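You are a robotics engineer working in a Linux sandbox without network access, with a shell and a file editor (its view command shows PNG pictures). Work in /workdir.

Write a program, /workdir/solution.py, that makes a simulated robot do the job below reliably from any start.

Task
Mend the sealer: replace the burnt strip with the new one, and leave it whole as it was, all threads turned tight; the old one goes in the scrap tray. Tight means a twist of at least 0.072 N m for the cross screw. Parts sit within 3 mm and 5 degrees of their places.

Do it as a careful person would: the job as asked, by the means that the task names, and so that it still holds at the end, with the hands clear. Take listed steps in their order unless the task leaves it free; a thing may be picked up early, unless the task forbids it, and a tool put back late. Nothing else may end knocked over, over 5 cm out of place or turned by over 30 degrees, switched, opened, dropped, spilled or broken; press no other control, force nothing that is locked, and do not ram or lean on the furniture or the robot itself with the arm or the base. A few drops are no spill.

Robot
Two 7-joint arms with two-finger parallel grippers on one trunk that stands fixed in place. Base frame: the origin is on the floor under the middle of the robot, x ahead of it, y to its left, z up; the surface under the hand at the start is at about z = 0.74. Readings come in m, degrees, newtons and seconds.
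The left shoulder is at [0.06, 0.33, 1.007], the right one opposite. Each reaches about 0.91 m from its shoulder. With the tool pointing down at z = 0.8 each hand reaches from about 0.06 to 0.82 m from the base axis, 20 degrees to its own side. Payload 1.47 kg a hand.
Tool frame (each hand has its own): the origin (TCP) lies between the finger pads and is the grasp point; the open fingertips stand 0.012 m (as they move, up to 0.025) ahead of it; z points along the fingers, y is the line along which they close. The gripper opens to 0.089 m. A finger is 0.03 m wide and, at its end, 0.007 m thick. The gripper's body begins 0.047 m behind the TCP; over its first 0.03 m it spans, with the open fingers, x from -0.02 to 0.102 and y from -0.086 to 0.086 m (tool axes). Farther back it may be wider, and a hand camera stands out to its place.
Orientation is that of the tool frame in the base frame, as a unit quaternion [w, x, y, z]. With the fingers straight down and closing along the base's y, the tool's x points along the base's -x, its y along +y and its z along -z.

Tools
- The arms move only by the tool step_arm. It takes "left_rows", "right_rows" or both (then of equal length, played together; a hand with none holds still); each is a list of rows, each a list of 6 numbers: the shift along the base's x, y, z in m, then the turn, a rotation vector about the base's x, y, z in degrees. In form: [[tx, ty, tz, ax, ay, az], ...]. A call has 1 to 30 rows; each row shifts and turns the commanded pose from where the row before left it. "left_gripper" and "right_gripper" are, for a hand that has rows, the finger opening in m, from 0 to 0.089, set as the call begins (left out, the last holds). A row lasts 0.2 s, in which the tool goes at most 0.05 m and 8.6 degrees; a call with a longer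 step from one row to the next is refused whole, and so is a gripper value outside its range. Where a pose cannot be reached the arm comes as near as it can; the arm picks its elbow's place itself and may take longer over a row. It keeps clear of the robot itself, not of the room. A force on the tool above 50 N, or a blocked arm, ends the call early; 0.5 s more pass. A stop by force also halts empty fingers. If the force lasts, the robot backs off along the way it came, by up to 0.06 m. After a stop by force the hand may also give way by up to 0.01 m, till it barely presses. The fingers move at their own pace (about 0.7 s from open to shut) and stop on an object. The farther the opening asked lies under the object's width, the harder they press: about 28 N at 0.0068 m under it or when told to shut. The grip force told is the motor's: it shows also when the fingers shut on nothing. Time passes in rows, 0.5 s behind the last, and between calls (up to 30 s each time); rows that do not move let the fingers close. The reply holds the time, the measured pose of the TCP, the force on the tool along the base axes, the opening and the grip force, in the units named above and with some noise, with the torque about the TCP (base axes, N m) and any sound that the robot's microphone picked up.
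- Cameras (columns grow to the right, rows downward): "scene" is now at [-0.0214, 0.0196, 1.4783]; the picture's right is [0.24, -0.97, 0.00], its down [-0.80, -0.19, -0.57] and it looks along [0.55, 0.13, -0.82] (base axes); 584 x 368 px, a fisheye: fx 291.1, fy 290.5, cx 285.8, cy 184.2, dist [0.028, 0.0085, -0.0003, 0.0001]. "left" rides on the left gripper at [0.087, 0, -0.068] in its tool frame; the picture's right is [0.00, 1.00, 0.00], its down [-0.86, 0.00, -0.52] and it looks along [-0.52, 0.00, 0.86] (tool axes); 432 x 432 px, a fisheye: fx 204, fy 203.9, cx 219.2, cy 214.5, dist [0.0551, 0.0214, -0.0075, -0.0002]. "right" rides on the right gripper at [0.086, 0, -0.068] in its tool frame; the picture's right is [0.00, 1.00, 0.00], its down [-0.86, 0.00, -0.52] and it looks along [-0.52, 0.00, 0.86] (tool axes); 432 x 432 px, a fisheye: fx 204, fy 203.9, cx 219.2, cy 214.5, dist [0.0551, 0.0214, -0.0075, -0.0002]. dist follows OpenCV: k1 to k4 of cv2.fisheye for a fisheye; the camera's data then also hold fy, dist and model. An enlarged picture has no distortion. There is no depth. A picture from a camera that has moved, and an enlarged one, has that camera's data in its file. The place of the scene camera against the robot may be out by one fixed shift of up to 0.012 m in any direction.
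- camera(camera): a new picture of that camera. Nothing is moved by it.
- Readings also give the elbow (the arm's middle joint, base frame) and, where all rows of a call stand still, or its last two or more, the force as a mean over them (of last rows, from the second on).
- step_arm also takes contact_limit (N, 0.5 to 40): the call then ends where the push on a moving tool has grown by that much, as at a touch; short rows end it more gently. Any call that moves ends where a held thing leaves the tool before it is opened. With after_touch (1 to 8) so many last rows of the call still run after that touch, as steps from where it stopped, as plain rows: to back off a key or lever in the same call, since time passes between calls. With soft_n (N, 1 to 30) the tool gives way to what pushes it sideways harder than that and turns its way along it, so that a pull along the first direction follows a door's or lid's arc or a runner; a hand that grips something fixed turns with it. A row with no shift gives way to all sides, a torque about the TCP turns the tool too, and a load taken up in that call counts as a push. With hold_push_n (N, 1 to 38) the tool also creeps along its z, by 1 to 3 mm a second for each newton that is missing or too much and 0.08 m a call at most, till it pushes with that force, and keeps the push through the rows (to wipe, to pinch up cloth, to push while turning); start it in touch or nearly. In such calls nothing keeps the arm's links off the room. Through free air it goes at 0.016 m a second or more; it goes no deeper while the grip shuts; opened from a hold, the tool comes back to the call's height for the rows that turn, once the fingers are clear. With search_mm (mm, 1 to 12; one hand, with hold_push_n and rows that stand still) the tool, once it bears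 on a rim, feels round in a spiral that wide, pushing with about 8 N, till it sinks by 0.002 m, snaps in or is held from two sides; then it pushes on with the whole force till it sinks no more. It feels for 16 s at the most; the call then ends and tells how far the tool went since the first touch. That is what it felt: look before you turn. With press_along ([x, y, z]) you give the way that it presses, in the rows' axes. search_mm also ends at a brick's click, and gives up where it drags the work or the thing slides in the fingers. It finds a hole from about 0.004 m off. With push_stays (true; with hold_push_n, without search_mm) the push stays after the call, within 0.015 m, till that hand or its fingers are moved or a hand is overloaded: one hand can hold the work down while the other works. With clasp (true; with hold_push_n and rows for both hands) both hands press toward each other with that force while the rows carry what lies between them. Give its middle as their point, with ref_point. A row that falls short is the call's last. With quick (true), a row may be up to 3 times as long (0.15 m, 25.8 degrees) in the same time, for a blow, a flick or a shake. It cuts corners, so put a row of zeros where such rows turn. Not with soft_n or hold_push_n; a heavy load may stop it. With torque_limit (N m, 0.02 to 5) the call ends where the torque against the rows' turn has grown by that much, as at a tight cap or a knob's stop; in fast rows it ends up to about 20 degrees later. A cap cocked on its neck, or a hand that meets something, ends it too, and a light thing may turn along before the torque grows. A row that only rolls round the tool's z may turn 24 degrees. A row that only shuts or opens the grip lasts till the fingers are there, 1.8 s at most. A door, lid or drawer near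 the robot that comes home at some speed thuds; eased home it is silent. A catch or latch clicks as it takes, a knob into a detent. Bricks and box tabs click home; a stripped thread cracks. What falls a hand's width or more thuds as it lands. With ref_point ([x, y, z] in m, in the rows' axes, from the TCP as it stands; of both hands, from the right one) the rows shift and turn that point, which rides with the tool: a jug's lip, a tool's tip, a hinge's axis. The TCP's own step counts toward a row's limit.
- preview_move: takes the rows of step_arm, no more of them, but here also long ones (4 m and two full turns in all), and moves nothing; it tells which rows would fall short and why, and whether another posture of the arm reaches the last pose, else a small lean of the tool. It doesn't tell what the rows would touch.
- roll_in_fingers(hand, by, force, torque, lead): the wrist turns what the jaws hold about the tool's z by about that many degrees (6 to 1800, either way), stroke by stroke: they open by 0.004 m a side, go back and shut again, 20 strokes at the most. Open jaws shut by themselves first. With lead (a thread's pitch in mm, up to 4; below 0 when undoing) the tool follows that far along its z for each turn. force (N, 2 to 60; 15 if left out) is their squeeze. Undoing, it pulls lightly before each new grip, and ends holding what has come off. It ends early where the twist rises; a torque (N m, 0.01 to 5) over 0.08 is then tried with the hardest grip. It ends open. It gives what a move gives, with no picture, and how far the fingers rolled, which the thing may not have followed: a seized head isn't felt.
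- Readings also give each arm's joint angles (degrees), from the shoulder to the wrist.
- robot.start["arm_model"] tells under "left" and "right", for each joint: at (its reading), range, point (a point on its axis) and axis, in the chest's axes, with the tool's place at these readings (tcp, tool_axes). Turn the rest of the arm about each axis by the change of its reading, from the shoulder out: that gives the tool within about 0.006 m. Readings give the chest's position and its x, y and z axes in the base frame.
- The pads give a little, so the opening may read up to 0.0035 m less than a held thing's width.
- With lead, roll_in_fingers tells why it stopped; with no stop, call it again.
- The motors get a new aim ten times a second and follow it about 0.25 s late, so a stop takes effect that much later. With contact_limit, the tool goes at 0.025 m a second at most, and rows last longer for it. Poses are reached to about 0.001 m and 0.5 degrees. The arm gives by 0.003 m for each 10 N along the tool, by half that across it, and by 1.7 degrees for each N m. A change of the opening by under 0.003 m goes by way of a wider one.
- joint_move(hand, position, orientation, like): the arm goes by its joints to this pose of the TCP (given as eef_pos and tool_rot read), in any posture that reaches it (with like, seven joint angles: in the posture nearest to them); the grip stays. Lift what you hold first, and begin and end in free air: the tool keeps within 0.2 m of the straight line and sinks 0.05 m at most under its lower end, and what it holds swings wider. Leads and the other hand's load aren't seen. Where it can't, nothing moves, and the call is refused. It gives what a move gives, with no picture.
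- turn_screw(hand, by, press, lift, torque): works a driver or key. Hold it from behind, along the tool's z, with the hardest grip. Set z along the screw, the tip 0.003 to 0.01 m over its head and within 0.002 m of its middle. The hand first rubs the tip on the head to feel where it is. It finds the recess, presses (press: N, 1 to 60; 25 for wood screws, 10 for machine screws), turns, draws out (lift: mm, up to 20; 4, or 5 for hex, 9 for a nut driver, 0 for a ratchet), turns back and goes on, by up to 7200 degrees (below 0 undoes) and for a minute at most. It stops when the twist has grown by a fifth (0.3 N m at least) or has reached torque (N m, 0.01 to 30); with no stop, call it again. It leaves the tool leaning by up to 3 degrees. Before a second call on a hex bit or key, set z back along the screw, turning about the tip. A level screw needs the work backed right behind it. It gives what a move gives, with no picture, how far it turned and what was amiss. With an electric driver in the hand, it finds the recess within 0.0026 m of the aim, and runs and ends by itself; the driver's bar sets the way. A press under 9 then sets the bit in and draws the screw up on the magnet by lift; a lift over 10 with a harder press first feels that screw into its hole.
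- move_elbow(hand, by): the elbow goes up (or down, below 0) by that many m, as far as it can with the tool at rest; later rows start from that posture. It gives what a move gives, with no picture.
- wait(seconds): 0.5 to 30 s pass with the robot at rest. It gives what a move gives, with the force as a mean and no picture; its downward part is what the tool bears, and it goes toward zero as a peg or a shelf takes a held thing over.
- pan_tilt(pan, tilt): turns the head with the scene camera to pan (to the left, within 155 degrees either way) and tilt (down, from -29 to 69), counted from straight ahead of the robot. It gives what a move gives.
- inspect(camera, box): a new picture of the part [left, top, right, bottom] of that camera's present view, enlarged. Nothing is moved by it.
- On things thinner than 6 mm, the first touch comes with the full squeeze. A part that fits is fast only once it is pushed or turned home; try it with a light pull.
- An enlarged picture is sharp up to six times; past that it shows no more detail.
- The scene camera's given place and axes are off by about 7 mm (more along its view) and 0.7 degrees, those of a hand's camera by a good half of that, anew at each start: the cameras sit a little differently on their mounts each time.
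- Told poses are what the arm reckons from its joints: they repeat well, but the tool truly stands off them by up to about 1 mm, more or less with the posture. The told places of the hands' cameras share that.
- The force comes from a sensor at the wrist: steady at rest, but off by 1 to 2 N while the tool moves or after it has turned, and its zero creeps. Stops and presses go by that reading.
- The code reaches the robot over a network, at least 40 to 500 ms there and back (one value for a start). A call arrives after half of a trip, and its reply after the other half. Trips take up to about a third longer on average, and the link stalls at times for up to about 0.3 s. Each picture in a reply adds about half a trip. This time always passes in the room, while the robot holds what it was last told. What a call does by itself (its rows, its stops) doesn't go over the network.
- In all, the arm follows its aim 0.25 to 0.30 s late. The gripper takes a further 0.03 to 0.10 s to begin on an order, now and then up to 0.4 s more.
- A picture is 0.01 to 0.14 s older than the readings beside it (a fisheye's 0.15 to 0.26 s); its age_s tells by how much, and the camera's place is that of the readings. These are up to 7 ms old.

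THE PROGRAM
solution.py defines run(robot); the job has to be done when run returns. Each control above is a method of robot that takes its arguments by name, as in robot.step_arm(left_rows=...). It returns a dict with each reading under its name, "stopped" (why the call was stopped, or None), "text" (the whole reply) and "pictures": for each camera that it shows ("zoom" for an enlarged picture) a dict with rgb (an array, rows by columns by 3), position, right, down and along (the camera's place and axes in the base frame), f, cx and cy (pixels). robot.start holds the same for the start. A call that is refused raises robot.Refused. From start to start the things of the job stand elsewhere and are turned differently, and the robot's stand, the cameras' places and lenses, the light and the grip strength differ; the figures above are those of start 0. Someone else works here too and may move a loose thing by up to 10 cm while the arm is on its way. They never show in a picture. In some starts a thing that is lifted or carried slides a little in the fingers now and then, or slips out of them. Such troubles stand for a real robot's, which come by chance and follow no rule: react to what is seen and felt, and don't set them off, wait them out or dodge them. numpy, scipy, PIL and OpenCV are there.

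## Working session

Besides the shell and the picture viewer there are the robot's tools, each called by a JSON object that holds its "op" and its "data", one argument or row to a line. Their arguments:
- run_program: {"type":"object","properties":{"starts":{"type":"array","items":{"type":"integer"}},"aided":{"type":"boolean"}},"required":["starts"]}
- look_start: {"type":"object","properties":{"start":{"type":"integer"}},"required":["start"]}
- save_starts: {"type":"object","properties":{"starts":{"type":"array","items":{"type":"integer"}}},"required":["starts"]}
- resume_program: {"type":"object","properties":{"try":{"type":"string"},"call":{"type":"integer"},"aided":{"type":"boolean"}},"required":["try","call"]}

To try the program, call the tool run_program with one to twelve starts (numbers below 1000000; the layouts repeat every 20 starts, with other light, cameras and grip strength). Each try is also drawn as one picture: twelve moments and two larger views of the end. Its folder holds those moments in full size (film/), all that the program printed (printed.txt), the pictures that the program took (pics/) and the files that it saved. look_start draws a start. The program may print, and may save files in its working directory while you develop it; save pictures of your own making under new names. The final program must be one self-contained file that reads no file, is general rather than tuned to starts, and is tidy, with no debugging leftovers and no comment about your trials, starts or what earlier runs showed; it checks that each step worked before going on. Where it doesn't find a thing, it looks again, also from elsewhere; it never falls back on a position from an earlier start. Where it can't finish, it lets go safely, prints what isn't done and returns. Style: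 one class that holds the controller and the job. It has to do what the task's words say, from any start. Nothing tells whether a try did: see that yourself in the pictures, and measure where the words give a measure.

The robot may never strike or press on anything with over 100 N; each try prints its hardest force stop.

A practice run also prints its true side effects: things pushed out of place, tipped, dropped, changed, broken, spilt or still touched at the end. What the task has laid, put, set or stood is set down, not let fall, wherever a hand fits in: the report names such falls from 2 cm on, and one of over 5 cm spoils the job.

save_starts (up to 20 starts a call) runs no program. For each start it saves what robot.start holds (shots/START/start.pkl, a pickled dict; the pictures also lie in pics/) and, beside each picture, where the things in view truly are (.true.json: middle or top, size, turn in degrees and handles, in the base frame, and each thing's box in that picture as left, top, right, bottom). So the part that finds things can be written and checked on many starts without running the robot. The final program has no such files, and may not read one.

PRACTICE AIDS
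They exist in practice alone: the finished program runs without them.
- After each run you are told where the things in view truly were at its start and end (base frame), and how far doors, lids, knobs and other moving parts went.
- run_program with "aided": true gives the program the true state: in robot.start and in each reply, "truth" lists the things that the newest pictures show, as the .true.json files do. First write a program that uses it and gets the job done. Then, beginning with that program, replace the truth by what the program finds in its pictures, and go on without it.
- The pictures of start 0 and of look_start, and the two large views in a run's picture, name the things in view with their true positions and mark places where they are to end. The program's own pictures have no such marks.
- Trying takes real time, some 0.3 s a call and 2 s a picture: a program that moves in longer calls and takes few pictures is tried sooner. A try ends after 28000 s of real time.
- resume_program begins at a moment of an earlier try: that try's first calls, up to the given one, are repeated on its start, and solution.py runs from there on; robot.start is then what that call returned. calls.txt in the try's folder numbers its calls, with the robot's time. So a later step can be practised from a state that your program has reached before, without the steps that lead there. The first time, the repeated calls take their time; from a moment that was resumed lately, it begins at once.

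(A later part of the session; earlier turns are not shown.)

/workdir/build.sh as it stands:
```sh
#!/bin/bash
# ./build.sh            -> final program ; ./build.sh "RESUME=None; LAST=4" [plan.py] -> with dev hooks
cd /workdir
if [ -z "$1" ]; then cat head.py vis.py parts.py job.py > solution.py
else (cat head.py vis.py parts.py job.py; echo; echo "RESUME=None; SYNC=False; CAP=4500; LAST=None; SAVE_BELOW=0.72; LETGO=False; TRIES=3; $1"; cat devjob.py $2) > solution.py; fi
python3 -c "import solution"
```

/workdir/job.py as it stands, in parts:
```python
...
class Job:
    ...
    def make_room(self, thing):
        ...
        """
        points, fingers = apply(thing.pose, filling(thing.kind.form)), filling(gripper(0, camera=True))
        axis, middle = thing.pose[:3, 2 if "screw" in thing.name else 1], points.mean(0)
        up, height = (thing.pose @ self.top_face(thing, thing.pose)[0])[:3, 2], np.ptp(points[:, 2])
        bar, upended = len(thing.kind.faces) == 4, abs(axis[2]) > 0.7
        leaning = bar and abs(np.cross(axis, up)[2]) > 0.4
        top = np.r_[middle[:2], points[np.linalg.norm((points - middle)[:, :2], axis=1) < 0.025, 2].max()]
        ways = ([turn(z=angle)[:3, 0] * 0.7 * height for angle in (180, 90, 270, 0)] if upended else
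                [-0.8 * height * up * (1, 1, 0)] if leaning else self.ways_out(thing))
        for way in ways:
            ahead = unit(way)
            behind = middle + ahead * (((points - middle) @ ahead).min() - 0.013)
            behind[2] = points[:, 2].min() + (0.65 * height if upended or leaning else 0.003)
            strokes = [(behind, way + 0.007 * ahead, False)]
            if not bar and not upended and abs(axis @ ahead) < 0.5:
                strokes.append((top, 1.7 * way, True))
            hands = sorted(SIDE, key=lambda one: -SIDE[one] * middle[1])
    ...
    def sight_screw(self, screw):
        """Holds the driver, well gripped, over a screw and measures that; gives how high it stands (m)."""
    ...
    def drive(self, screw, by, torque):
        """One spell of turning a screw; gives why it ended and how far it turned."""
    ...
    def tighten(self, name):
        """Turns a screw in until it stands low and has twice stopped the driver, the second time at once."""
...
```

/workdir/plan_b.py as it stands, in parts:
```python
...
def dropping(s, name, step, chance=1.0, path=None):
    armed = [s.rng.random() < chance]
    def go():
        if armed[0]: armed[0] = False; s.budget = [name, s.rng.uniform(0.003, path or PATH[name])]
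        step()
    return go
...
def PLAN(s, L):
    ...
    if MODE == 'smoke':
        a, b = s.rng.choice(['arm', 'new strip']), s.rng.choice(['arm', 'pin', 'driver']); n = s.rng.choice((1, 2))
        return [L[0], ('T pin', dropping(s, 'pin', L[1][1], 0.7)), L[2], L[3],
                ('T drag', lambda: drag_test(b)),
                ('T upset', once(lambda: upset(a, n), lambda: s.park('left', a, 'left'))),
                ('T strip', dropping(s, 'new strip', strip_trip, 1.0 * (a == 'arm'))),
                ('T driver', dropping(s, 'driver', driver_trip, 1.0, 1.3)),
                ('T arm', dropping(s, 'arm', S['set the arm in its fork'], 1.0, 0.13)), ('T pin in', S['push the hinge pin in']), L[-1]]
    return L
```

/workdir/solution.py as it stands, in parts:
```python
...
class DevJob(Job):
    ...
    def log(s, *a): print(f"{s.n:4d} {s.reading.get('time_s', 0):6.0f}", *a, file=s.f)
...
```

```bash
cd /workdir && python3 - <<'EOF'
s=open('plan_b.py').read()
s=s.replace("""    return L
""","""    def twist_test():
        t = T[s.rng.choice(['left screw', 'right screw'])]; s.sight_screw(t)
        s.log('TWIST', t.name, s.drive(t, -90, 0.08)); s.tighten(t.name)
    if MODE == 'B':
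        out = []
        for title, step in L:
            for key, name, chance in (('take out the right', 'right screw', .12), ('lift off the cover', 'cover', .15), ('burnt strip in', 'burnt strip', .15),
                                      ('set the cover', 'cover', .12), ('left screw in', 'left screw', .15), ('right screw in', 'right screw', .12)):
                if key in title: step = dropping(s, name, step, chance)
            out.append((title, step))
            if title == 'tighten the right screw' and s.rng.random() < 0.4: out.append(('T twist', twist_test))
        return out
    return L
""")
open('plan_b.py','w').write(s)
EOF
sed -i 's/\[-0.8 \* height \* up \* (1, 1, 0)\]/[-0.6 * height * up * (1, 1, 0)]/' job.py
./build.sh "MODE='B'; CAP=6000; TRIES=4; SAVE_BELOW=0.72" plan_b.py && tail -25 solution.py && timeout 500 python3 mock.py | tail -30
```

```text
    def strip_trip():
        t = T['new strip']; s.lift('left', t); s.travel('left', raised(T['body'].pose, 0.057) @ t.grip); s.park('left', 'new strip', 'left')
    def driver_trip():
        s.fetch_driver(); s.sight_screw(T['right screw']); s.put_driver_back()
    if MODE == 'smoke':
        a, b = s.rng.choice(['arm', 'new strip']), s.rng.choice(['arm', 'pin', 'driver']); n = s.rng.choice((1, 2))
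        return [L[0], ('T pin', dropping(s, 'pin', L[1][1], 0.7)), L[2], L[3],
                ('T drag', lambda: drag_test(b)),
                ('T upset', once(lambda: upset(a, n), lambda: s.park('left', a, 'left'))),
                ('T strip', dropping(s, 'new strip', strip_trip, 1.0 * (a == 'arm'))),
                ('T driver', dropping(s, 'driver', driver_trip, 1.0, 1.3)),
                ('T arm', dropping(s, 'arm', S['set the arm in its fork'], 1.0, 0.13)), ('T pin in', S['push the hinge pin in']), L[-1]]
    def twist_test():
        t = T[s.rng.choice(['left screw', 'right screw'])]; s.sight_screw(t)
        s.log('TWIST', t.name, s.drive(t, -90, 0.08)); s.tighten(t.name)
    if MODE == 'B':
        out = []
        for title, step in L:
            for key, name, chance in (('take out the right', 'right screw', .12), ('lift off the cover', 'cover', .15), ('burnt strip in', 'burnt strip', .15),
                                      ('set the cover', 'cover', .12), ('left screw in', 'left screw', .15), ('right screw in', 'right screw', .12)):
                if key in title: step = dropping(s, name, step, chance)
            out.append((title, step))
            if title == 'tighten the right screw' and s.rng.random() < 0.4: out.append(('T twist', twist_test))
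        return out
    return L
   released right left screw [100.  -80.  -57.5 -80.    0.    0. ]
   reach right left screw [100.  -80.  -57.5 -80.    0.    0. ] 9
   released right left screw [ -61. -260.  -46.    0.    0.    0.]
    1.0 s
left screw (-52, 100, 200)
   shove left left screw [  0. 111.   0.] [-58.8  81.5 -34.6  -0.   -0.   -0. ] False
   reach right left screw [ -52.   204.   -57.5  -18.5  105.2 -125.4] 9
   released right left screw [100.  -80.  -57.5 -80.    0.    0. ]
   reach right left screw [100.  -80.  -57.5 -80.    0.    0. ] 9
   released right left screw [ -61. -260.  -46.    0.    0.    0.]
   reach right left screw [ -61. -260.  -46.    0.    0.    0.] 9
   released right left screw [  0. 118.   8.   0.   0.   0.]
    2.8 s
left screw (-70, -200, 0)
   shove right left screw [-18.2   0.    0. ] [ -52.5 -200.   -27.2    0.    -0.    90. ] False
   shove right left screw [-16.3 -16.3   0. ] [ -73.8 -187.9  -34.6    0.    -0.   135. ] False
   reach right left screw [ -99.5 -211.3  -57.5  -80.     0.     0. ] 9
   released right left screw [ -61. -260.  -46.    0.    0.    0.]
    0.7 s
cover (92, 0, 0)
   reach right cover [ 92.   0. -62.   0.   0.   0.] 28
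Trying to x: the cover stopped 5.0 mm short of its place.
Trying to x: the cover stopped 5.0 mm short of its place.
   released right cover [ 140. -180.  -62.    0.    0.    0.]
   reach right new strip [0. 0. 0. 0. 0. 0.] 16
   released right new strip [0. 0. 0. 0. 0. 0.]
   reach right cover [ 140. -180.  -62.    0.    0.    0.] 28
   released right cover [0. 0. 0. 0. 0. 0.]
None
    0.7 s
```

{"op": "run_program", "data": {
  "starts": [160,161,162,163,164,165,166,167,168,169,170,171],
  "aided": true
}}

```text
start 160: the program ran to its end; ended at 3220 s after 1712 calls; force stops 0; side effects: none; picture: runs/036_start160/film.png
truly, at the start (base frame, m): new strip middle [0.272, 0.3, 0.764], turned -90.0 degrees; strip cover middle [0.402, 0.03, 0.82], turned -90.0 degrees; sealer arm middle [0.402, 0.027, 0.851], turned -90.0 degrees; hinge pin middle [0.395, 0.182, 0.846], turned -90.0 degrees; sealer scrap top [0.48, -0.305, 0.756], turned -90.0 degrees; leaflet middle [0.635, 0.2, 0.885], turned -90.0 degrees; sealer body middle [0.401, 0.03, 0.805], turned -90.0 degrees; sealer board middle [0.467, 0.0, 0.754], turned -90.0 degrees; cross screwdriver middle [0.262, -0.27, 0.767], turned 90.0 degrees; scrap tray middle [0.48, -0.305, 0.762], turned -90.0 degrees
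truly, at the end (base frame, m): strip cover middle [0.401, 0.029, 0.82], turned -90.0 degrees; sealer arm middle [0.402, 0.028, 0.851], turned -90.0 degrees; hinge pin middle [0.396, 0.182, 0.846], turned -91.0 degrees; cross screw middle [0.402, 0.148, 0.813], turned 93.0 degrees; burnt strip middle [0.478, -0.309, 0.76], turned -90.0 degrees; sealer scrap top [0.48, -0.305, 0.756], turned -90.0 degrees; cross screwdriver middle [0.262, -0.272, 0.767], turned 90.0 degrees; scrap tray middle [0.48, -0.305, 0.762], turned -90.0 degrees
Trying to take out the right screw: the right screw does not come free.
Trying to take out the left screw: the left screw does not come free.
Trying to take out the left screw: the left screw does not come free.
Trying to take out the left screw: the left screw does not come free.
The sealer is mended.

start 161: the program ran to its end; ended at 1911 s after 1045 calls; force stops 1, the hardest at 50 N; side effects: none; picture: runs/036_start161/film.png
truly, at the start (base frame, m): new strip middle [0.272, 0.35, 0.764], turned -90.0 degrees; strip cover middle [0.402, 0.08, 0.82], turned -90.0 degrees; sealer arm middle [0.402, 0.077, 0.851], turned -90.0 degrees; hinge pin middle [0.395, 0.232, 0.846], turned -90.0 degrees; sealer scrap top [0.48, -0.255, 0.756], turned -90.0 degrees; leaflet middle [0.635, 0.25, 0.885], turned -90.0 degrees; sealer body middle [0.401, 0.08, 0.805], turned -90.0 degrees; sealer board middle [0.467, 0.05, 0.754], turned -90.0 degrees; cross screwdriver middle [0.262, -0.22, 0.767], turned 90.0 degrees
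truly, at the end (base frame, m): new strip middle [0.272, 0.35, 0.764], turned -90.0 degrees; strip cover middle [0.404, 0.081, 0.82], turned -89.0 degrees; sealer arm middle [0.296, 0.067, 0.773], turned -90.0 degrees; hinge pin middle [0.395, 0.353, 0.761], turned -88.0 degrees; cross screw middle [0.402, 0.198, 0.818], turned 86.0 degrees; cross screw middle [0.357, -0.195, 0.755], turned 48.0 degrees; sealer scrap top [0.48, -0.255, 0.756], turned -90.0 degrees; scrap tray middle [0.48, -0.255, 0.762], turned -90.0 degrees; cross screwdriver middle [0.264, -0.22, 0.767], turned 89.0 degrees; sealer board middle [0.467, 0.05, 0.754], turned -90.0 degrees; sealer body middle [0.401, 0.08, 0.805], turned -90.0 degrees; leaflet middle [0.635, 0.25, 0.885], turned -90.0 degrees
Trying to take out the right screw: the right screw does not come free.
Trying to take out the right screw: the right screw is not to be seen in its hole.
Trying to take out the right screw: the right screw is nowhere to be seen.
Trying to take out the right screw: the right screw is nowhere to be seen.
Gave up: the right screw is nowhere to be seen. Not done: take out the right screw; take out the left screw; lift off the cover; lay the burnt strip in the scrap tray; set the new strip on its pegs; set the cover on; set the left screw in; set the right screw in; tighten the left screw; tighten the right screw; T twist; put the driver back; set the arm in its fork; push the hinge pin in; clear the hands.

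start 162: the program ran to its end; ended at 1957 s after 1326 calls; force stops 0; side effects: none; picture: runs/036_start162/film.png
truly, at the start (base frame, m): new strip middle [0.322, 0.3, 0.764], turned -90.0 degrees; strip cover middle [0.452, 0.03, 0.82], turned -90.0 degrees; sealer arm middle [0.452, 0.027, 0.851], turned -90.0 degrees; hinge pin middle [0.445, 0.182, 0.846], turned -90.0 degrees; sealer scrap top [0.53, -0.305, 0.756], turned -90.0 degrees; cross screwdriver middle [0.312, -0.27, 0.767], turned 90.0 degrees; sealer body middle [0.451, 0.03, 0.805], turned -90.0 degrees; scrap tray middle [0.53, -0.305, 0.762], turned -90.0 degrees; sealer board middle [0.517, 0.0, 0.754], turned -90.0 degrees
truly, at the end (base frame, m): new strip middle [0.322, 0.3, 0.764], turned -90.0 degrees; strip cover middle [0.452, 0.03, 0.82], turned -90.0 degrees; sealer arm middle [0.347, 0.019, 0.773], turned -90.0 degrees; hinge pin middle [0.446, 0.308, 0.761], turned -90.0 degrees; cross screw middle [0.452, 0.148, 0.818], turned 140.0 degrees; cross screw middle [0.427, -0.2, 0.755], turned -120.0 degrees; sealer scrap top [0.53, -0.305, 0.756], turned -90.0 degrees; scrap tray middle [0.53, -0.305, 0.762], turned -90.0 degrees; cross screwdriver middle [0.314, -0.27, 0.767], turned 89.0 degrees; sealer board middle [0.517, 0.0, 0.754], turned -90.0 degrees; sealer body middle [0.451, 0.03, 0.805], turned -90.0 degrees
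Trying to take out the right screw: the right screw does not come free.
Trying to take out the right screw: the right screw slipped out of the fingers.
Trying to take out the right screw: the right screw is nowhere to be seen.
Trying to take out the right screw: the right screw is nowhere to be seen.
Gave up: the right screw is nowhere to be seen. Not done: take out the right screw; take out the left screw; lift off the cover; lay the burnt strip in the scrap tray; set the new strip on its pegs; set the cover on; set the left screw in; set the right screw in; tighten the left screw; tighten the right screw; T twist; put the driver back; set the arm in its fork; push the hinge pin in; clear the hands.

start 163: the program ran to its end; ended at 2297 s after 1001 calls; force stops 0; side effects: sealer driver is still touched; picture: runs/036_start163/film.png
truly, at the start (base frame, m): new strip middle [0.272, 0.25, 0.764], turned -90.0 degrees; strip cover middle [0.402, -0.02, 0.82], turned -90.0 degrees; sealer arm middle [0.402, -0.023, 0.851], turned -90.0 degrees; hinge pin middle [0.395, 0.132, 0.846], turned -90.0 degrees; sealer scrap top [0.48, -0.355, 0.756], turned -90.0 degrees; leaflet middle [0.635, 0.15, 0.885], turned -90.0 degrees; sealer body middle [0.4, -0.02, 0.805], turned -90.0 degrees; sealer board middle [0.467, -0.05, 0.754], turned -90.0 degrees; scrap tray middle [0.48, -0.355, 0.762], turned -90.0 degrees; cross screwdriver middle [0.262, -0.32, 0.767], turned 90.0 degrees
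truly, at the end (base frame, m): new strip middle [0.272, 0.25, 0.764], turned -90.0 degrees; strip cover middle [0.403, -0.02, 0.82], turned -90.0 degrees; sealer arm middle [0.297, -0.022, 0.773], turned -90.0 degrees; hinge pin middle [0.396, 0.256, 0.761], turned -90.0 degrees; cross screw middle [0.399, -0.137, 0.82], turned -45.0 degrees; sealer scrap top [0.48, -0.355, 0.756], turned -90.0 degrees; cross screwdriver middle [0.392, -0.138, 0.959], turned 178.0 degrees; sealer body middle [0.401, -0.02, 0.805], turned -90.0 degrees; sealer board middle [0.467, -0.05, 0.754], turned -90.0 degrees; scrap tray middle [0.48, -0.355, 0.762], turned -90.0 degrees; leaflet middle [0.635, 0.15, 0.885], turned -90.0 degrees
Trying to undo the right screw: the driver slipped out of the fingers.
Trying to take out the right screw: the right screw does not come free.
Trying to take out the right screw: the right screw does not come free.
Trying to take out the right screw: the right screw is not to be seen in its hole.
Trying to take out the right screw: the right screw is not to be seen in its hole.
Gave up: the right screw is not to be seen in its hole. Not done: take out the right screw; take out the left screw; lift off the cover; lay the burnt strip in the scrap tray; set the new strip on its pegs; set the cover on; set the left screw in; set the right screw in; tighten the left screw; tighten the right screw; put the driver back; set the arm in its fork; push the hinge pin in; clear the hands.

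start 164: the program ran to its end; ended at 1748 s after 860 calls; force stops 0; side effects: none; picture: runs/036_start164/film.png
truly, at the start (base frame, m): new strip middle [0.272, 0.3, 0.764], turned -90.0 degrees; strip cover middle [0.402, 0.03, 0.82], turned -90.0 degrees; sealer arm middle [0.402, 0.027, 0.851], turned -90.0 degrees; hinge pin middle [0.395, 0.182, 0.846], turned -90.0 degrees; sealer scrap top [0.48, -0.305, 0.756], turned -90.0 degrees; leaflet middle [0.635, 0.2, 0.885], turned -90.0 degrees; sealer body middle [0.401, 0.03, 0.805], turned -90.0 degrees; sealer board middle [0.467, 0.0, 0.754], turned -90.0 degrees; scrap tray middle [0.48, -0.305, 0.762], turned -90.0 degrees; cross screwdriver middle [0.262, -0.27, 0.767], turned 90.0 degrees
truly, at the end (base frame, m): new strip middle [0.272, 0.3, 0.764], turned -90.0 degrees; strip cover middle [0.402, 0.03, 0.82], turned -90.0 degrees; sealer arm middle [0.298, 0.016, 0.773], turned -90.0 degrees; hinge pin middle [0.396, 0.3, 0.761], turned -88.0 degrees; cross screw middle [0.402, -0.088, 0.818], turned -109.0 degrees; sealer scrap top [0.48, -0.305, 0.756], turned -90.0 degrees; sealer body middle [0.401, 0.03, 0.805], turned -90.0 degrees; sealer board middle [0.467, 0.0, 0.754], turned -90.0 degrees; scrap tray middle [0.48, -0.305, 0.762], turned -90.0 degrees; cross screwdriver middle [0.262, -0.271, 0.767], turned 89.0 degrees; leaflet middle [0.635, 0.2, 0.885], turned -90.0 degrees
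Trying to take out the right screw: the right screw does not come free.
Trying to take out the right screw: the right screw does not come free.
Trying to take out the right screw: the right screw does not come free.
Trying to take out the right screw: the right screw does not come free.
Gave up: the right screw does not come free. Not done: take out the right screw; take out the left screw; lift off the cover; lay the burnt strip in the scrap tray; set the new strip on its pegs; set the cover on; set the left screw in; set the right screw in; tighten the left screw; tighten the right screw; put the driver back; set the arm in its fork; push the hinge pin in; clear the hands.

start 165: the program ran to its end; ended at 3609 s after 1680 calls; force stops 0; side effects: none; picture: runs/036_start165/film.png
truly, at the start (base frame, m): new strip middle [0.272, 0.25, 0.764], turned -90.0 degrees; strip cover middle [0.402, -0.02, 0.82], turned -90.0 degrees; sealer arm middle [0.402, -0.023, 0.851], turned -90.0 degrees; hinge pin middle [0.395, 0.132, 0.846], turned -90.0 degrees; sealer scrap top [0.48, -0.355, 0.756], turned -90.0 degrees; sealer body middle [0.4, -0.02, 0.805], turned -90.0 degrees; cross screwdriver middle [0.262, -0.32, 0.767], turned 90.0 degrees; sealer board middle [0.467, -0.05, 0.754], turned -90.0 degrees; leaflet middle [0.635, 0.15, 0.885], turned -90.0 degrees; scrap tray middle [0.48, -0.355, 0.762], turned -90.0 degrees
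truly, at the end (base frame, m): strip cover middle [0.403, -0.02, 0.82], turned -90.0 degrees; sealer arm middle [0.403, -0.023, 0.851], turned -90.0 degrees; hinge pin middle [0.396, 0.132, 0.846], turned -91.0 degrees; cross screw middle [0.402, 0.098, 0.813], turned -91.0 degrees; burnt strip middle [0.479, -0.358, 0.76], turned -90.0 degrees; sealer scrap top [0.48, -0.355, 0.756], turned -90.0 degrees; cross screwdriver middle [0.263, -0.321, 0.767], turned 90.0 degrees; scrap tray middle [0.48, -0.355, 0.762], turned -90.0 degrees
Trying to take out the right screw: the right screw does not come free.
Trying to take out the right screw: the right screw does not come free.
Trying to take out the left screw: the left screw does not come free.
Trying to take out the left screw: the left screw does not come free.
The sealer is mended.

start 166: the program ran to its end; ended at 1607 s after 649 calls; force stops 0; side effects: none; picture: runs/036_start166/film.png
truly, at the start (base frame, m): new strip middle [0.322, 0.3, 0.764], turned -90.0 degrees; strip cover middle [0.452, 0.03, 0.82], turned -90.0 degrees; sealer arm middle [0.452, 0.027, 0.851], turned -90.0 degrees; hinge pin middle [0.445, 0.182, 0.846], turned -90.0 degrees; sealer scrap top [0.53, -0.305, 0.756], turned -90.0 degrees; sealer body middle [0.451, 0.03, 0.805], turned -90.0 degrees; leaflet middle [0.685, 0.2, 0.885], turned -90.0 degrees; sealer board middle [0.517, 0.0, 0.754], turned -90.0 degrees; cross screwdriver middle [0.312, -0.27, 0.767], turned 90.0 degrees; scrap tray middle [0.53, -0.305, 0.762], turned -90.0 degrees
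truly, at the end (base frame, m): new strip middle [0.322, 0.3, 0.764], turned -90.0 degrees; strip cover middle [0.452, 0.03, 0.82], turned -90.0 degrees; sealer arm middle [0.348, 0.028, 0.773], turned -90.0 degrees; hinge pin middle [0.447, 0.302, 0.761], turned -87.0 degrees; cross screw middle [0.452, -0.088, 0.818], turned -116.0 degrees; sealer scrap top [0.53, -0.305, 0.756], turned -90.0 degrees; sealer body middle [0.451, 0.03, 0.805], turned -90.0 degrees; cross screwdriver middle [0.507, 0.09, 0.767], turned -98.0 degrees; sealer board middle [0.517, 0.0, 0.754], turned -90.0 degrees; leaflet middle [0.685, 0.2, 0.885], turned -90.0 degrees; scrap tray middle [0.53, -0.305, 0.762], turned -90.0 degrees
Trying to take out the right screw: the right screw does not come free.
Trying to take out the right screw: the right screw does not come free.
Trying to take out the right screw: the driver slipped out of the fingers.
Trying to take out the right screw: the driver lies out of reach.
Gave up: the driver lies out of reach. Not done: take out the right screw; take out the left screw; lift off the cover; lay the burnt strip in the scrap tray; set the new strip on its pegs; set the cover on; set the left screw in; set the right screw in; tighten the left screw; tighten the right screw; put the driver back; set the arm in its fork; push the hinge pin in; clear the hands.

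start 167: the program ran to its end; ended at 2709 s after 1271 calls; force stops 0; side effects: none; picture: runs/036_start167/film.png
truly, at the start (base frame, m): new strip middle [0.272, 0.4, 0.764], turned -90.0 degrees; strip cover middle [0.402, 0.13, 0.82], turned -90.0 degrees; sealer arm middle [0.402, 0.127, 0.851], turned -90.0 degrees; hinge pin middle [0.395, 0.282, 0.846], turned -90.0 degrees; sealer scrap top [0.48, -0.205, 0.756], turned -90.0 degrees; leaflet middle [0.635, 0.3, 0.885], turned -90.0 degrees; sealer body middle [0.401, 0.13, 0.805], turned -90.0 degrees; sealer board middle [0.467, 0.1, 0.754], turned -90.0 degrees; cross screwdriver middle [0.262, -0.17, 0.767], turned 90.0 degrees; scrap tray middle [0.48, -0.205, 0.762], turned -90.0 degrees
truly, at the end (base frame, m): strip cover middle [0.403, 0.13, 0.82], turned -90.0 degrees; sealer arm middle [0.401, 0.128, 0.851], turned -90.0 degrees; hinge pin middle [0.396, 0.282, 0.846], turned -91.0 degrees; cross screw middle [0.403, 0.248, 0.813], turned 15.0 degrees; burnt strip middle [0.481, -0.204, 0.76], turned -90.0 degrees; sealer scrap top [0.48, -0.205, 0.756], turned -90.0 degrees; leaflet middle [0.635, 0.3, 0.885], turned -90.0 degrees; cross screwdriver middle [0.262, -0.17, 0.767], turned 90.0 degrees; scrap tray middle [0.48, -0.205, 0.762], turned -90.0 degrees
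The sealer is mended.

start 168: the program ran to its end; ended at 2128 s after 1176 calls; force stops 0; side effects: none; picture: runs/036_start168/film.png
truly, at the start (base frame, m): new strip middle [0.272, 0.4, 0.764], turned -90.0 degrees; strip cover middle [0.402, 0.13, 0.82], turned -90.0 degrees; sealer arm middle [0.402, 0.127, 0.851], turned -90.0 degrees; hinge pin middle [0.395, 0.282, 0.846], turned -90.0 degrees; sealer scrap top [0.48, -0.205, 0.756], turned -90.0 degrees; sealer body middle [0.4, 0.13, 0.805], turned -90.0 degrees; leaflet middle [0.635, 0.3, 0.885], turned -90.0 degrees; cross screwdriver middle [0.262, -0.17, 0.767], turned 90.0 degrees; sealer board middle [0.467, 0.1, 0.754], turned -90.0 degrees; scrap tray middle [0.48, -0.205, 0.762], turned -90.0 degrees
truly, at the end (base frame, m): new strip middle [0.402, 0.13, 0.818], turned -90.0 degrees; strip cover middle [0.402, 0.129, 0.82], turned -90.0 degrees; sealer arm middle [0.299, 0.118, 0.773], turned -90.0 degrees; hinge pin middle [0.396, 0.409, 0.761], turned -90.0 degrees; cross screw middle [0.342, -0.13, 0.764], turned -74.0 degrees; burnt strip middle [0.478, -0.216, 0.76], turned -90.0 degrees; sealer scrap top [0.48, -0.206, 0.756], turned -90.0 degrees; scrap tray middle [0.48, -0.206, 0.762], turned -90.0 degrees; cross screwdriver middle [0.258, -0.171, 0.765], turned 93.0 degrees; sealer board middle [0.467, 0.1, 0.754], turned -90.0 degrees; sealer body middle [0.401, 0.13, 0.805], turned -90.0 degrees; leaflet middle [0.635, 0.3, 0.885], turned -90.0 degrees
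Trying to lay the driver down: the driver slipped out of the fingers.
Trying to set the left screw in: the left screw slipped out of the fingers.
Trying to set the left screw in: the left screw is nowhere to be seen.
Trying to set the left screw in: the left screw is nowhere to be seen.
Trying to set the left screw in: the left screw is nowhere to be seen.
Gave up: the left screw is nowhere to be seen. Not done: set the left screw in; set the right screw in; tighten the left screw; tighten the right screw; T twist; put the driver back; set the arm in its fork; push the hinge pin in; clear the hands.

start 169: the program ran to its end; ended at 2058 s after 1276 calls; force stops 0; side effects: none; picture: runs/036_start169/film.png
truly, at the start (base frame, m): new strip middle [0.272, 0.25, 0.764], turned -90.0 degrees; strip cover middle [0.402, -0.02, 0.82], turned -90.0 degrees; sealer arm middle [0.402, -0.023, 0.851], turned -90.0 degrees; hinge pin middle [0.395, 0.132, 0.846], turned -90.0 degrees; sealer scrap top [0.48, -0.355, 0.756], turned -90.0 degrees; sealer body middle [0.4, -0.02, 0.805], turned -90.0 degrees; leaflet middle [0.635, 0.15, 0.885], turned -90.0 degrees; cross screwdriver middle [0.262, -0.32, 0.767], turned 90.0 degrees; sealer board middle [0.467, -0.05, 0.754], turned -90.0 degrees; scrap tray middle [0.48, -0.355, 0.762], turned -90.0 degrees
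truly, at the end (base frame, m): new strip middle [0.402, -0.02, 0.818], turned -90.0 degrees; strip cover middle [0.402, -0.02, 0.82], turned -90.0 degrees; sealer arm middle [0.295, -0.032, 0.773], turned -90.0 degrees; hinge pin middle [0.395, 0.257, 0.761], turned -90.0 degrees; cross screw middle [0.343, -0.28, 0.764], turned 21.0 degrees; burnt strip middle [0.48, -0.355, 0.76], turned -90.0 degrees; sealer scrap top [0.48, -0.355, 0.756], turned -90.0 degrees; scrap tray middle [0.48, -0.355, 0.762], turned -90.0 degrees; cross screwdriver middle [0.262, -0.321, 0.767], turned 90.0 degrees; sealer board middle [0.467, -0.05, 0.754], turned -90.0 degrees; sealer body middle [0.401, -0.02, 0.805], turned -90.0 degrees
Trying to take out the left screw: the left screw does not come free.
Trying to set the left screw in: the left screw slipped out of the fingers.
Trying to set the left screw in: the left screw is nowhere to be seen.
Trying to set the left screw in: the left screw lies out of reach.
Trying to set the left screw in: the left screw is nowhere to be seen.
Gave up: the left screw is nowhere to be seen. Not done: set the left screw in; set the right screw in; tighten the left screw; tighten the right screw; put the driver back; set the arm in its fork; push the hinge pin in; clear the hands.

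start 170: the program ran to its end; ended at 3529 s after 1719 calls; force stops 0; side effects: none; picture: runs/036_start170/film.png
truly, at the start (base frame, m): new strip middle [0.272, 0.3, 0.764], turned -90.0 degrees; strip cover middle [0.402, 0.03, 0.82], turned -90.0 degrees; sealer arm middle [0.402, 0.027, 0.851], turned -90.0 degrees; hinge pin middle [0.395, 0.182, 0.846], turned -90.0 degrees; sealer scrap top [0.48, -0.305, 0.756], turned -90.0 degrees; sealer body middle [0.4, 0.03, 0.805], turned -90.0 degrees; cross screwdriver middle [0.262, -0.27, 0.767], turned 90.0 degrees; leaflet middle [0.635, 0.2, 0.885], turned -90.0 degrees; scrap tray middle [0.48, -0.305, 0.762], turned -90.0 degrees; sealer board middle [0.467, 0.0, 0.754], turned -90.0 degrees
truly, at the end (base frame, m): strip cover middle [0.402, 0.03, 0.82], turned -90.0 degrees; sealer arm middle [0.401, 0.028, 0.851], turned -90.0 degrees; hinge pin middle [0.396, 0.182, 0.846], turned -91.0 degrees; cross screw middle [0.402, 0.148, 0.813], turned 154.0 degrees; burnt strip middle [0.478, -0.307, 0.76], turned -90.0 degrees; sealer scrap top [0.48, -0.305, 0.756], turned -90.0 degrees; cross screwdriver middle [0.262, -0.269, 0.767], turned 90.0 degrees; scrap tray middle [0.48, -0.305, 0.762], turned -90.0 degrees
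Trying to take out the right screw: the right screw does not come free.
Trying to take out the right screw: the right screw does not come free.
Trying to take out the right screw: the right screw does not come free.
Trying to take out the left screw: the left screw does not come free.
The sealer is mended.

start 171: the program ran to its end; ended at 2665 s after 1416 calls; force stops 0; side effects: none; picture: runs/036_start171/film.png
truly, at the start (base frame, m): new strip middle [0.272, 0.3, 0.764], turned -90.0 degrees; strip cover middle [0.402, 0.03, 0.82], turned -90.0 degrees; sealer arm middle [0.402, 0.027, 0.851], turned -90.0 degrees; hinge pin middle [0.395, 0.182, 0.846], turned -90.0 degrees; sealer scrap top [0.48, -0.305, 0.756], turned -90.0 degrees; leaflet middle [0.635, 0.2, 0.885], turned -90.0 degrees; sealer body middle [0.401, 0.03, 0.805], turned -90.0 degrees; sealer board middle [0.467, 0.0, 0.754], turned -90.0 degrees; cross screwdriver middle [0.262, -0.27, 0.767], turned 90.0 degrees; scrap tray middle [0.48, -0.305, 0.762], turned -90.0 degrees
truly, at the end (base frame, m): strip cover middle [0.403, 0.03, 0.82], turned -90.0 degrees; sealer arm middle [0.403, 0.027, 0.851], turned -90.0 degrees; hinge pin middle [0.396, 0.182, 0.846], turned -89.0 degrees; cross screw middle [0.402, 0.148, 0.813], turned 90.0 degrees; burnt strip middle [0.479, -0.305, 0.76], turned -90.0 degrees; sealer scrap top [0.48, -0.305, 0.756], turned -90.0 degrees; cross screwdriver middle [0.265, -0.27, 0.767], turned 89.0 degrees; scrap tray middle [0.48, -0.305, 0.762], turned -90.0 degrees
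Trying to undo the right screw: the driver slipped out of the fingers.
Trying to take out the right screw: the right screw does not come free.
Trying to set the cover on: the cover slipped out of the fingers.
The sealer is mended.
```

```bash
cd /workdir && cat lg.py && ./lg.py 36 164 'STEP|TROUBLE|HEIGHT|turn |SLIP|DRIVER' | cut -c1-260
```

```text
#!/usr/bin/env python3
# lg.py RUN START [pattern] [from] [to] : view log
import sys,glob,re
f=glob.glob(f'/workdir/runs/{int(sys.argv[1]):03d}_start{sys.argv[2]}*/log.txt')[0]
pat=sys.argv[3] if len(sys.argv)>3 else ''
a=int(sys.argv[4]) if len(sys.argv)>4 else 0; b=int(sys.argv[5]) if len(sys.argv)>5 else 10**9
for l in open(f):
    m=re.match(r'\s*(\d+) ',l); n=int(m.group(1)) if m else a
    if a<=n<=b and re.search(pat,l): print(re.sub(r'(?<=\d)\.(?=[ \]])','',re.sub(r'\[ ','[',re.sub(r' +',' ',l.strip()))).replace('-0 ','0 ').replace(' ]',']')[:260])
0 0 STEP 0 find the sealer real 0
42 57 STEP 1 pull the hinge pin real 131
72 103 STEP 2 lift off the arm real 238
114 148 STEP 3 find the tools real 361
188 255 STEP 4 undo the right screw real 648
231 324 DRIVER True tip [-1 0.6 157.5] lean [-0.1 0.2] w 28.8
238 328 HEIGHT right screw 0.1 threaded False
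241 390 turn {'stopped': None, 'time_s': 389.6, 'turned': -473.0}
250 405 DRIVER True tip [-2.6 0.6 157.5] lean [-0.7 0.1] w 28.8
257 411 HEIGHT right screw 1.7 threaded False
260 465 turn {'stopped': None, 'time_s': 465.1, 'turned': -471.0}
269 480 DRIVER True tip [-4.2 0.5 157.4] lean [-1.3 0.1] w 28.8
276 486 HEIGHT right screw 2.7 threaded False
279 541 turn {'stopped': None, 'time_s': 541.2, 'turned': -51.0}
288 556 DRIVER True tip [-4.5 0.5 157.3] lean [-1.4 0.1] w 28.8
295 560 HEIGHT right screw 3.5 threaded False
298 624 turn {'stopped': None, 'time_s': 623.5, 'turned': -756.0}
307 639 DRIVER True tip [-5.2 0.5 157.5] lean [-1.4 0.1] w 28.8
313 642 HEIGHT right screw 5.8 threaded False
316 659 turn {'stopped': 'the twist has grown', 'time_s': 659.0, 'turned': -52.0}
325 672 DRIVER True tip [-3.3 -0.6 157.7] lean [-0.8 -0.4] w 29.1
331 675 HEIGHT right screw 5.4 threaded True
331 675 STEP 5 undo the left screw real 1505
339 685 DRIVER True tip [-3.4 -0.6 157.6] lean [-0.8 -0.3] w 29.1
345 690 HEIGHT left screw 0.0 threaded False
348 759 turn {'stopped': None, 'time_s': 758.6, 'turned': -523.0}
358 777 DRIVER True tip [-4.5 0.1 157.5] lean [-1.3 -0.1] w 29.1
364 782 HEIGHT left screw 1.3 threaded False
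367 835 turn {'stopped': None, 'time_s': 834.9, 'turned': -733.0}
377 854 DRIVER True tip [-5 0.2 157.4] lean [-1.4 0] w 29.1
383 859 HEIGHT left screw 3.1 threaded False
386 912 turn {'stopped': None, 'time_s': 912.0, 'turned': -161.0}
396 931 DRIVER True tip [-5.1 0.2 157.4] lean [-1.4 -0.1] w 29.1
402 936 HEIGHT left screw 4.1 threaded False
405 998 turn {'stopped': 'it comes no further out', 'time_s': 998.4, 'turned': -433.0}
415 1018 DRIVER True tip [-5.4 0.2 157.6] lean [-1.4 -0.1] w 29.1
421 1022 HEIGHT left screw 5.3 threaded True
421 1022 STEP 6 lay the driver down real 1981
429 1032 DRIVER True tip [-5.3 0.2 157.4] lean [-1.5 -0.1] w 29.1
462 1087 STEP 7 take out the right screw real 2081
481 1109 TROUBLE the right screw does not come free
524 1176 DRIVER True tip [-1.5 -0.5 157.6] lean [-0.2 -0.3] w 28.8
530 1181 HEIGHT right screw 3.1 threaded False
533 1241 turn {'stopped': 'the twist has grown', 'time_s': 1241.2, 'turned': -268.0}
542 1252 DRIVER True tip [-3.1 -0.6 157.5] lean [-0.5 -0.4] w 29.5
549 1257 HEIGHT right screw 5.4 threaded True
557 1268 DRIVER True tip [-3.2 -0.6 157.6] lean [-0.4 -0.4] w 29.5
608 1343 TROUBLE the right screw does not come free
652 1411 DRIVER True tip [-1.6 -0.6 157.7] lean [0 -0.3] w 28.8
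658 1415 HEIGHT right screw 5.1 threaded False
661 1446 turn {'stopped': 'the twist has grown', 'time_s': 1445.5, 'turned': -59.0}
670 1461 DRIVER True tip [-1.1 0.5 157.6] lean [0.1 0.1] w 29.1
676 1464 HEIGHT right screw 5.4 threaded True
684 1474 DRIVER True tip [-1.2 0.5 157.4] lean [0 0.1] w 29.1
734 1549 TROUBLE the right screw does not come free
777 1616 DRIVER True tip [-0.6 -0.7 157.7] lean [0.1 -0.3] w 28.8
783 1620 HEIGHT right screw 5.2 threaded False
786 1645 turn {'stopped': 'the twist has grown', 'time_s': 1645.3, 'turned': 0.0}
795 1658 DRIVER True tip [-2.1 -0.6 157.7] lean [-0.1 -0.3] w 29.1
801 1662 HEIGHT right screw 5.0 threaded True
809 1672 DRIVER True tip [-2.3 -0.5 157.6] lean [-0.2 -0.3] w 29.1
860 1748 TROUBLE the right screw does not come free
```

```bash
cd /workdir && ./lg.py 36 164 '' 305 331 | cut -c1-230; echo; ./lg.py 36 164 '' 462 484 | cut -c1-230; echo;  ./lg.py 36 164 '' 528 550 | cut -c1-230; echo; ./lg.py 36 164 '' 595 610 | cut -c1-230
```

```text
/workdir/runs/036_start164
307 639 fit60 driver H 0.96 moved [0.51 0.07 0.03 -0.01 0 -0.07] at [80.41 4.75 139.82 -68.16 -69.67 68.36]
307 639 DRIVER True tip [-5.2 0.5 157.5] lean [-1.4 0.1] w 28.8
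307 639 truth cross screwdriver [78 7 90] yaw 164.0 tilt 86 z [-13 193]
308 641 step_ l 6 [402 -95 1011.3] [0 0 90] F [-0.1, -0.1, -0.9] w 28.8
313 642 fit61 body 0.88 moved [-0.49 0.23 0 0 0 -0.05] at [400.55 28.71 814 0 0 -0.06]
313 642 fit62 right screw 0.92 moved [-0.01 -0.16 2.3 0 0 0] at [-0.01 -118.16 8.84 0 0 0]
313 642 HEIGHT right screw 5.8 threaded False
313 642 truth cross screw [1 -117 4] yaw -92.0 tilt 0 z [-4 12]
314 645 step_ l 2 [400.6 -95 1004.8] [-0.1 -0.3 89.9] F [-0.4, -0.3, -0.4] w 28.8
315 647 step_ l 8 [400.9 -95.1 990.6] [-0.1 -0.1 89.9] F [0.2, 0.0, -0.6] w 28.8
316 659 turn_ l 0 [401 -88.7 980.2] [-1.2 0.5 167.9] F [-1.8, 0.6, 1.2] w 29.1 [37, 13, 15, 99, -4, 68, 42] turned: -52.0 | stopped: the twist has grown
316 659 turn {'stopped': 'the twist has grown', 'time_s': 659.0, 'turned': -52.0}
317 661 step_ l 8 [401.6 -87.5 1009.8] [-2 0.3 167.9] F [0.0, -0.1, -1.0] w 29.1
318 664 step_ l 12 [481.6 34 973.8] [-1 0.3 90.2] F [0.1, -0.5, -0.9] w 29.1
319 666 step_ l 4 [481.8 32.2 953.5] [-0.5 -0.1 90.2] F [0.1, 0.2, -0.6] w 29.1
320 669 step_ l 23 [482.1 32.1 909.6] [-0.4 -0.1 90.2] F [-0.4, -0.2, 0.1] w 29.1 [22, 12, 14, 112, -4, 56, -52] stopped in row 14 (left hand): TOUCH;
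321 670 step_ l 4 [481.4 32.9 959] [-0.5 -0.1 90.2] F [-0.4, -0.2, -1.0] w 29.1
325 672 fit63 driver H 0.95 moved [-0.22 0.08 0.03 -0.44 0 0.63] at [79.44 4.53 140.04 -69.33 -70.26 68.68]
325 672 DRIVER True tip [-3.3 -0.6 157.7] lean [-0.8 -0.4] w 29.1
325 672 truth cross screwdriver [78 7 90] yaw 166.0 tilt 87 z [-13 193]
326 674 step_ l 6 [400.1 -92.2 1014.6] [-0.1 0.3 89.7] F [0.0, 0.1, -1.3] w 29.1
331 675 fit64 body 0.84 moved [-0.41 0.27 0 0 0 -0.07] at [400.63 28.75 814 0 0 -0.08]
331 675 fit65 right screw 0.92 moved [-0.01 -0.12 0.38 0 0 0] at [-0.01 -118.12 8.38 0 0 0]
331 675 HEIGHT right screw 5.4 threaded True
331 675 truth cross screw [1 -117 4] yaw -100.0 tilt 0 z [-4 12]
331 675 STEP 5 undo the left screw real 1505

/workdir/runs/036_start164
462 1087 fit84 driver 0.83 moved [-0.65 -0.34 -0.02 0 0.03 -0.45] at [-140.66 -349.85 -46.8 -3.8 0.03 -0.83]
462 1087 RELEASED driver [-0.65 -0.34 -0.02 0 0.03 -0.45]
462 1087 truth cross screwdriver [-139 -298 -47] yaw 90.0 tilt 0 z [-62 -31]
462 1087 STEP 7 take out the right screw real 2081
463 1090 step_ r 8 [401.4 -94.6 900.4] [-0.6 0 -90.5] F [0.2, 0.0, -0.4] w 36.3
464 1091 step_ r 1 [401 -95.1 901.3] [-0.5 0.1 -90.5] F [0.0, 0.1, -0.7] w 14.3
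466 1092 fit85 right screw 0.97 moved [0.74 -0.83 0 0 0 -0.03] at [0.74 -118.83 8 0 0 -0.03]
467 1095 step_ r 12 [402.8 -95.9 855.3] [-0.3 0.1 -90.2] F [0.0, -0.1, 0.3] w 14.3
469 1096 fit86 right screw 0.91 moved [-0.35 -0.12 0 0 0 0] at [0.39 -118.95 8 0 0 -0.04]
470 1097 step_ r 1 [401.6 -96 855.7] [-0.1 0 -90.1] F [-0.1, -0.2, 0.1] w 14.3
471 1099 step_ r 7 [402 -96.5 846.2] [-0.1 0 -90.1] F [0.1, 0.0, -0.1] w 14.3
473 1100 fit87 right screw 0.88 moved [-0.02 -0.54 0 0 0 0.05] at [0.37 -119.49 8 0 0 0.01]
474 1101 step_ r 1 [402 -96.5 846.2] [-0.1 0 -90.1] F [0.2, 0.1, -0.1] w 14.3
475 1102 step_ r 1 [401.5 -96.5 846.1] [-0.3 0.1 -90.2] F [-1.9, -0.2, 0.0] w 8.7
476 1104 step_ r 7 [401.8 -96.5 846.5] [-0.1 0 -90.2] F [0.0, -0.1, 0.0] w 8.7 stopped in row 2 (right hand): TOUCH;
477 1105 step_ r 1 [401.5 -96.5 846.3] [-0.1 0 -90.2] F [0.2, -0.1, 0.0] w 14.9
478 1107 step_ r 8 [402.1 -96.8 875.7] [-0.1 0 -90.2] F [0.2, 0.0, 0.0] w 14.9
479 1108 step_ r 1 [401.6 -97 900.8] [-0.1 0.1 -90.2] F [0.1, 0.1, -0.1] w 14.9
481 1109 fit88 right screw 0.95 moved [-0.01 0.55 0 0 0 -0.03] at [0.36 -118.94 8 0 0 -0.02]
481 1109 RELEASED right screw [-0.01 0.55 0 0 0 -0.03]
481 1109 truth cross screw [1 -116 4] yaw -102.0 tilt 0 z [-4 12]
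481 1109 TROUBLE the right screw does not come free
482 1111 step_ r 8 [260 -277.5 854.7] [-2.8 -2.9 -90.9] F [0.0, 0.1, 0.1] w 14.9
483 1112 step_ r 1 [260.3 -277.4 854.9] [-2.8 -2.9 -90.9] F [0.1, 0.2, -0.2] w 42.8

/workdir/runs/036_start164
530 1181 fit94 body 0.86 moved [-0.58 0.2 0 0 0 -0.08] at [400.46 28.68 814 0 0 -0.09]
530 1181 fit95 right screw 0.63 moved [-0.42 -0.14 -1.88 0 0 0] at [-0.42 -118.14 6.12 0 0 0]
530 1181 HEIGHT right screw 3.1 threaded False
530 1181 truth cross screw [2 -117 4] yaw -102.0 tilt 0 z [-4 12]
531 1184 step_ l 4 [399 -90.8 1001.4] [0 0.1 90] F [0.1, -0.1, -0.7] w 28.8
532 1186 step_ l 8 [399.3 -91.1 986.7] [0.1 0.1 90] F [0.0, 0.1, -1.1] w 28.8
533 1241 turn_ l 0 [400.7 -88.8 980.1] [-0.5 0.8 88.2] F [-0.1, -0.6, 0.8] w 29.5 [46, 13, 5, 99, -1, 68, -40] turned: -268.0 | stopped: the twist has grown
533 1241 turn {'stopped': 'the twist has grown', 'time_s': 1241.2, 'turned': -268.0}
534 1243 step_ l 8 [400.8 -87.7 1010.2] [-0.5 0.5 88.2] F [0.2, 0.2, -0.9] w 29.5
535 1245 step_ l 6 [481 37.5 963.6] [0.4 -0.1 90.3] F [0.0, -0.4, -0.9] w 29.5
536 1246 step_ l 2 [481 36.6 954.6] [0.4 -0.1 90.3] F [0.0, 0.1, -0.7] w 29.5
537 1250 step_ l 23 [481.3 36.2 909.5] [0.5 -0.1 90.4] F [0.2, 0.0, 0.2] w 29.5 [35, 12, 0, 112, 0, 57, -55] stopped in row 14 (left hand): TOUCH;
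538 1251 step_ l 4 [480.9 36.9 959.9] [0.3 -0.1 90.3] F [0.1, -0.1, -0.7] w 29.5
542 1252 fit96 driver H 0.95 moved [0.73 0.05 0.15 -0.1 0 -0.34] at [79.09 9.11 140.64 -68.67 -70.12 68.91]
542 1252 DRIVER True tip [-3.1 -0.6 157.5] lean [-0.5 -0.4] w 29.5
542 1252 truth cross screwdriver [77 12 90] yaw 162.0 tilt 87 z [-12 193]
543 1254 step_ l 1 [480.6 37.2 969.8] [0.3 -0.1 90.3] F [-0.1, -0.1, -0.8] w 29.5
544 1256 step_ l 6 [399.5 -92.1 1010.7] [-0.3 -0.1 89.7] F [0.2, 0.1, -1.4] w 29.5
549 1257 fit97 body 0.86 moved [-0.55 0.17 0 0 0 -0.05] at [400.49 28.65 814 0 0 -0.06]
549 1257 fit98 right screw 0.91 moved [-0.01 -0.15 2.24 0 0 0] at [-0.01 -118.15 8.36 0 0 0]
549 1257 HEIGHT right screw 5.4 threaded True
549 1257 truth cross screw [2 -117 4] yaw 177.0 tilt 0 z [-4 12]
550 1260 step_ l 6 [479.2 35.8 964.6] [-0.4 0.1 89.7] F [0.4, -0.4, -0.4] w 29.5

/workdir/runs/036_start164
596 1331 fit104 right screw 0.94 moved [0.17 -0.21 0 0 0 0] at [0.67 -118.82 8 0 0 -0.03]
597 1332 step_ r 1 [401.8 -96.1 855.2] [0 0.1 -90.2] F [-0.2, -0.2, 0.1] w 14.3
598 1334 step_ r 7 [401.8 -95.9 846.4] [0 0.1 -90.2] F [0.2, -0.1, 0.1] w 14.3
600 1335 fit105 right screw 0.97 moved [-0.05 -0.25 0 0 0 0.04] at [0.62 -119.08 8 0 0 0.01]
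601 1336 step_ r 1 [401.8 -95.9 846.6] [0 0.1 -90.2] F [0.1, 0.0, -0.1] w 14.3
602 1337 step_ r 1 [401.5 -96.4 846.5] [0.1 0.3 -90.2] F [-0.9, 1.8, -0.1] w 8.7
603 1338 step_ r 7 [401.7 -96.7 846.7] [0 0.1 -90.2] F [0.0, 0.1, -0.1] w 8.7 stopped in row 3 (right hand): TOUCH;
604 1339 step_ r 1 [401.5 -96.6 846.6] [0 0.1 -90.2] F [0.0, 0.1, -0.2] w 13.9
605 1341 step_ r 8 [402 -96.7 876.7] [0.1 0.1 -90.2] F [-0.2, -0.3, -0.2] w 13.9
606 1342 step_ r 1 [402 -96.9 900.8] [0 0.1 -90.2] F [0.1, -0.1, -0.2] w 13.9
608 1343 fit106 right screw 0.94 moved [-0.03 0.27 0 0 0 0] at [0.59 -118.81 8 0 0 0.02]
608 1343 RELEASED right screw [-0.03 0.27 0 0 0 0]
608 1343 truth cross screw [1 -116 4] yaw 176.0 tilt 0 z [-4 12]
608 1343 TROUBLE the right screw does not come free
609 1344 step_ l 1 [329.8 500.2 1050.3] [0.1 0.1 90] F [0.3, 0.3, -0.2] w 59.2
610 1347 step_ r 8 [260.3 -278.3 855.3] [-2.8 -2.9 -90.6] F [0.0, -0.1, 0.1] w 13.9
```

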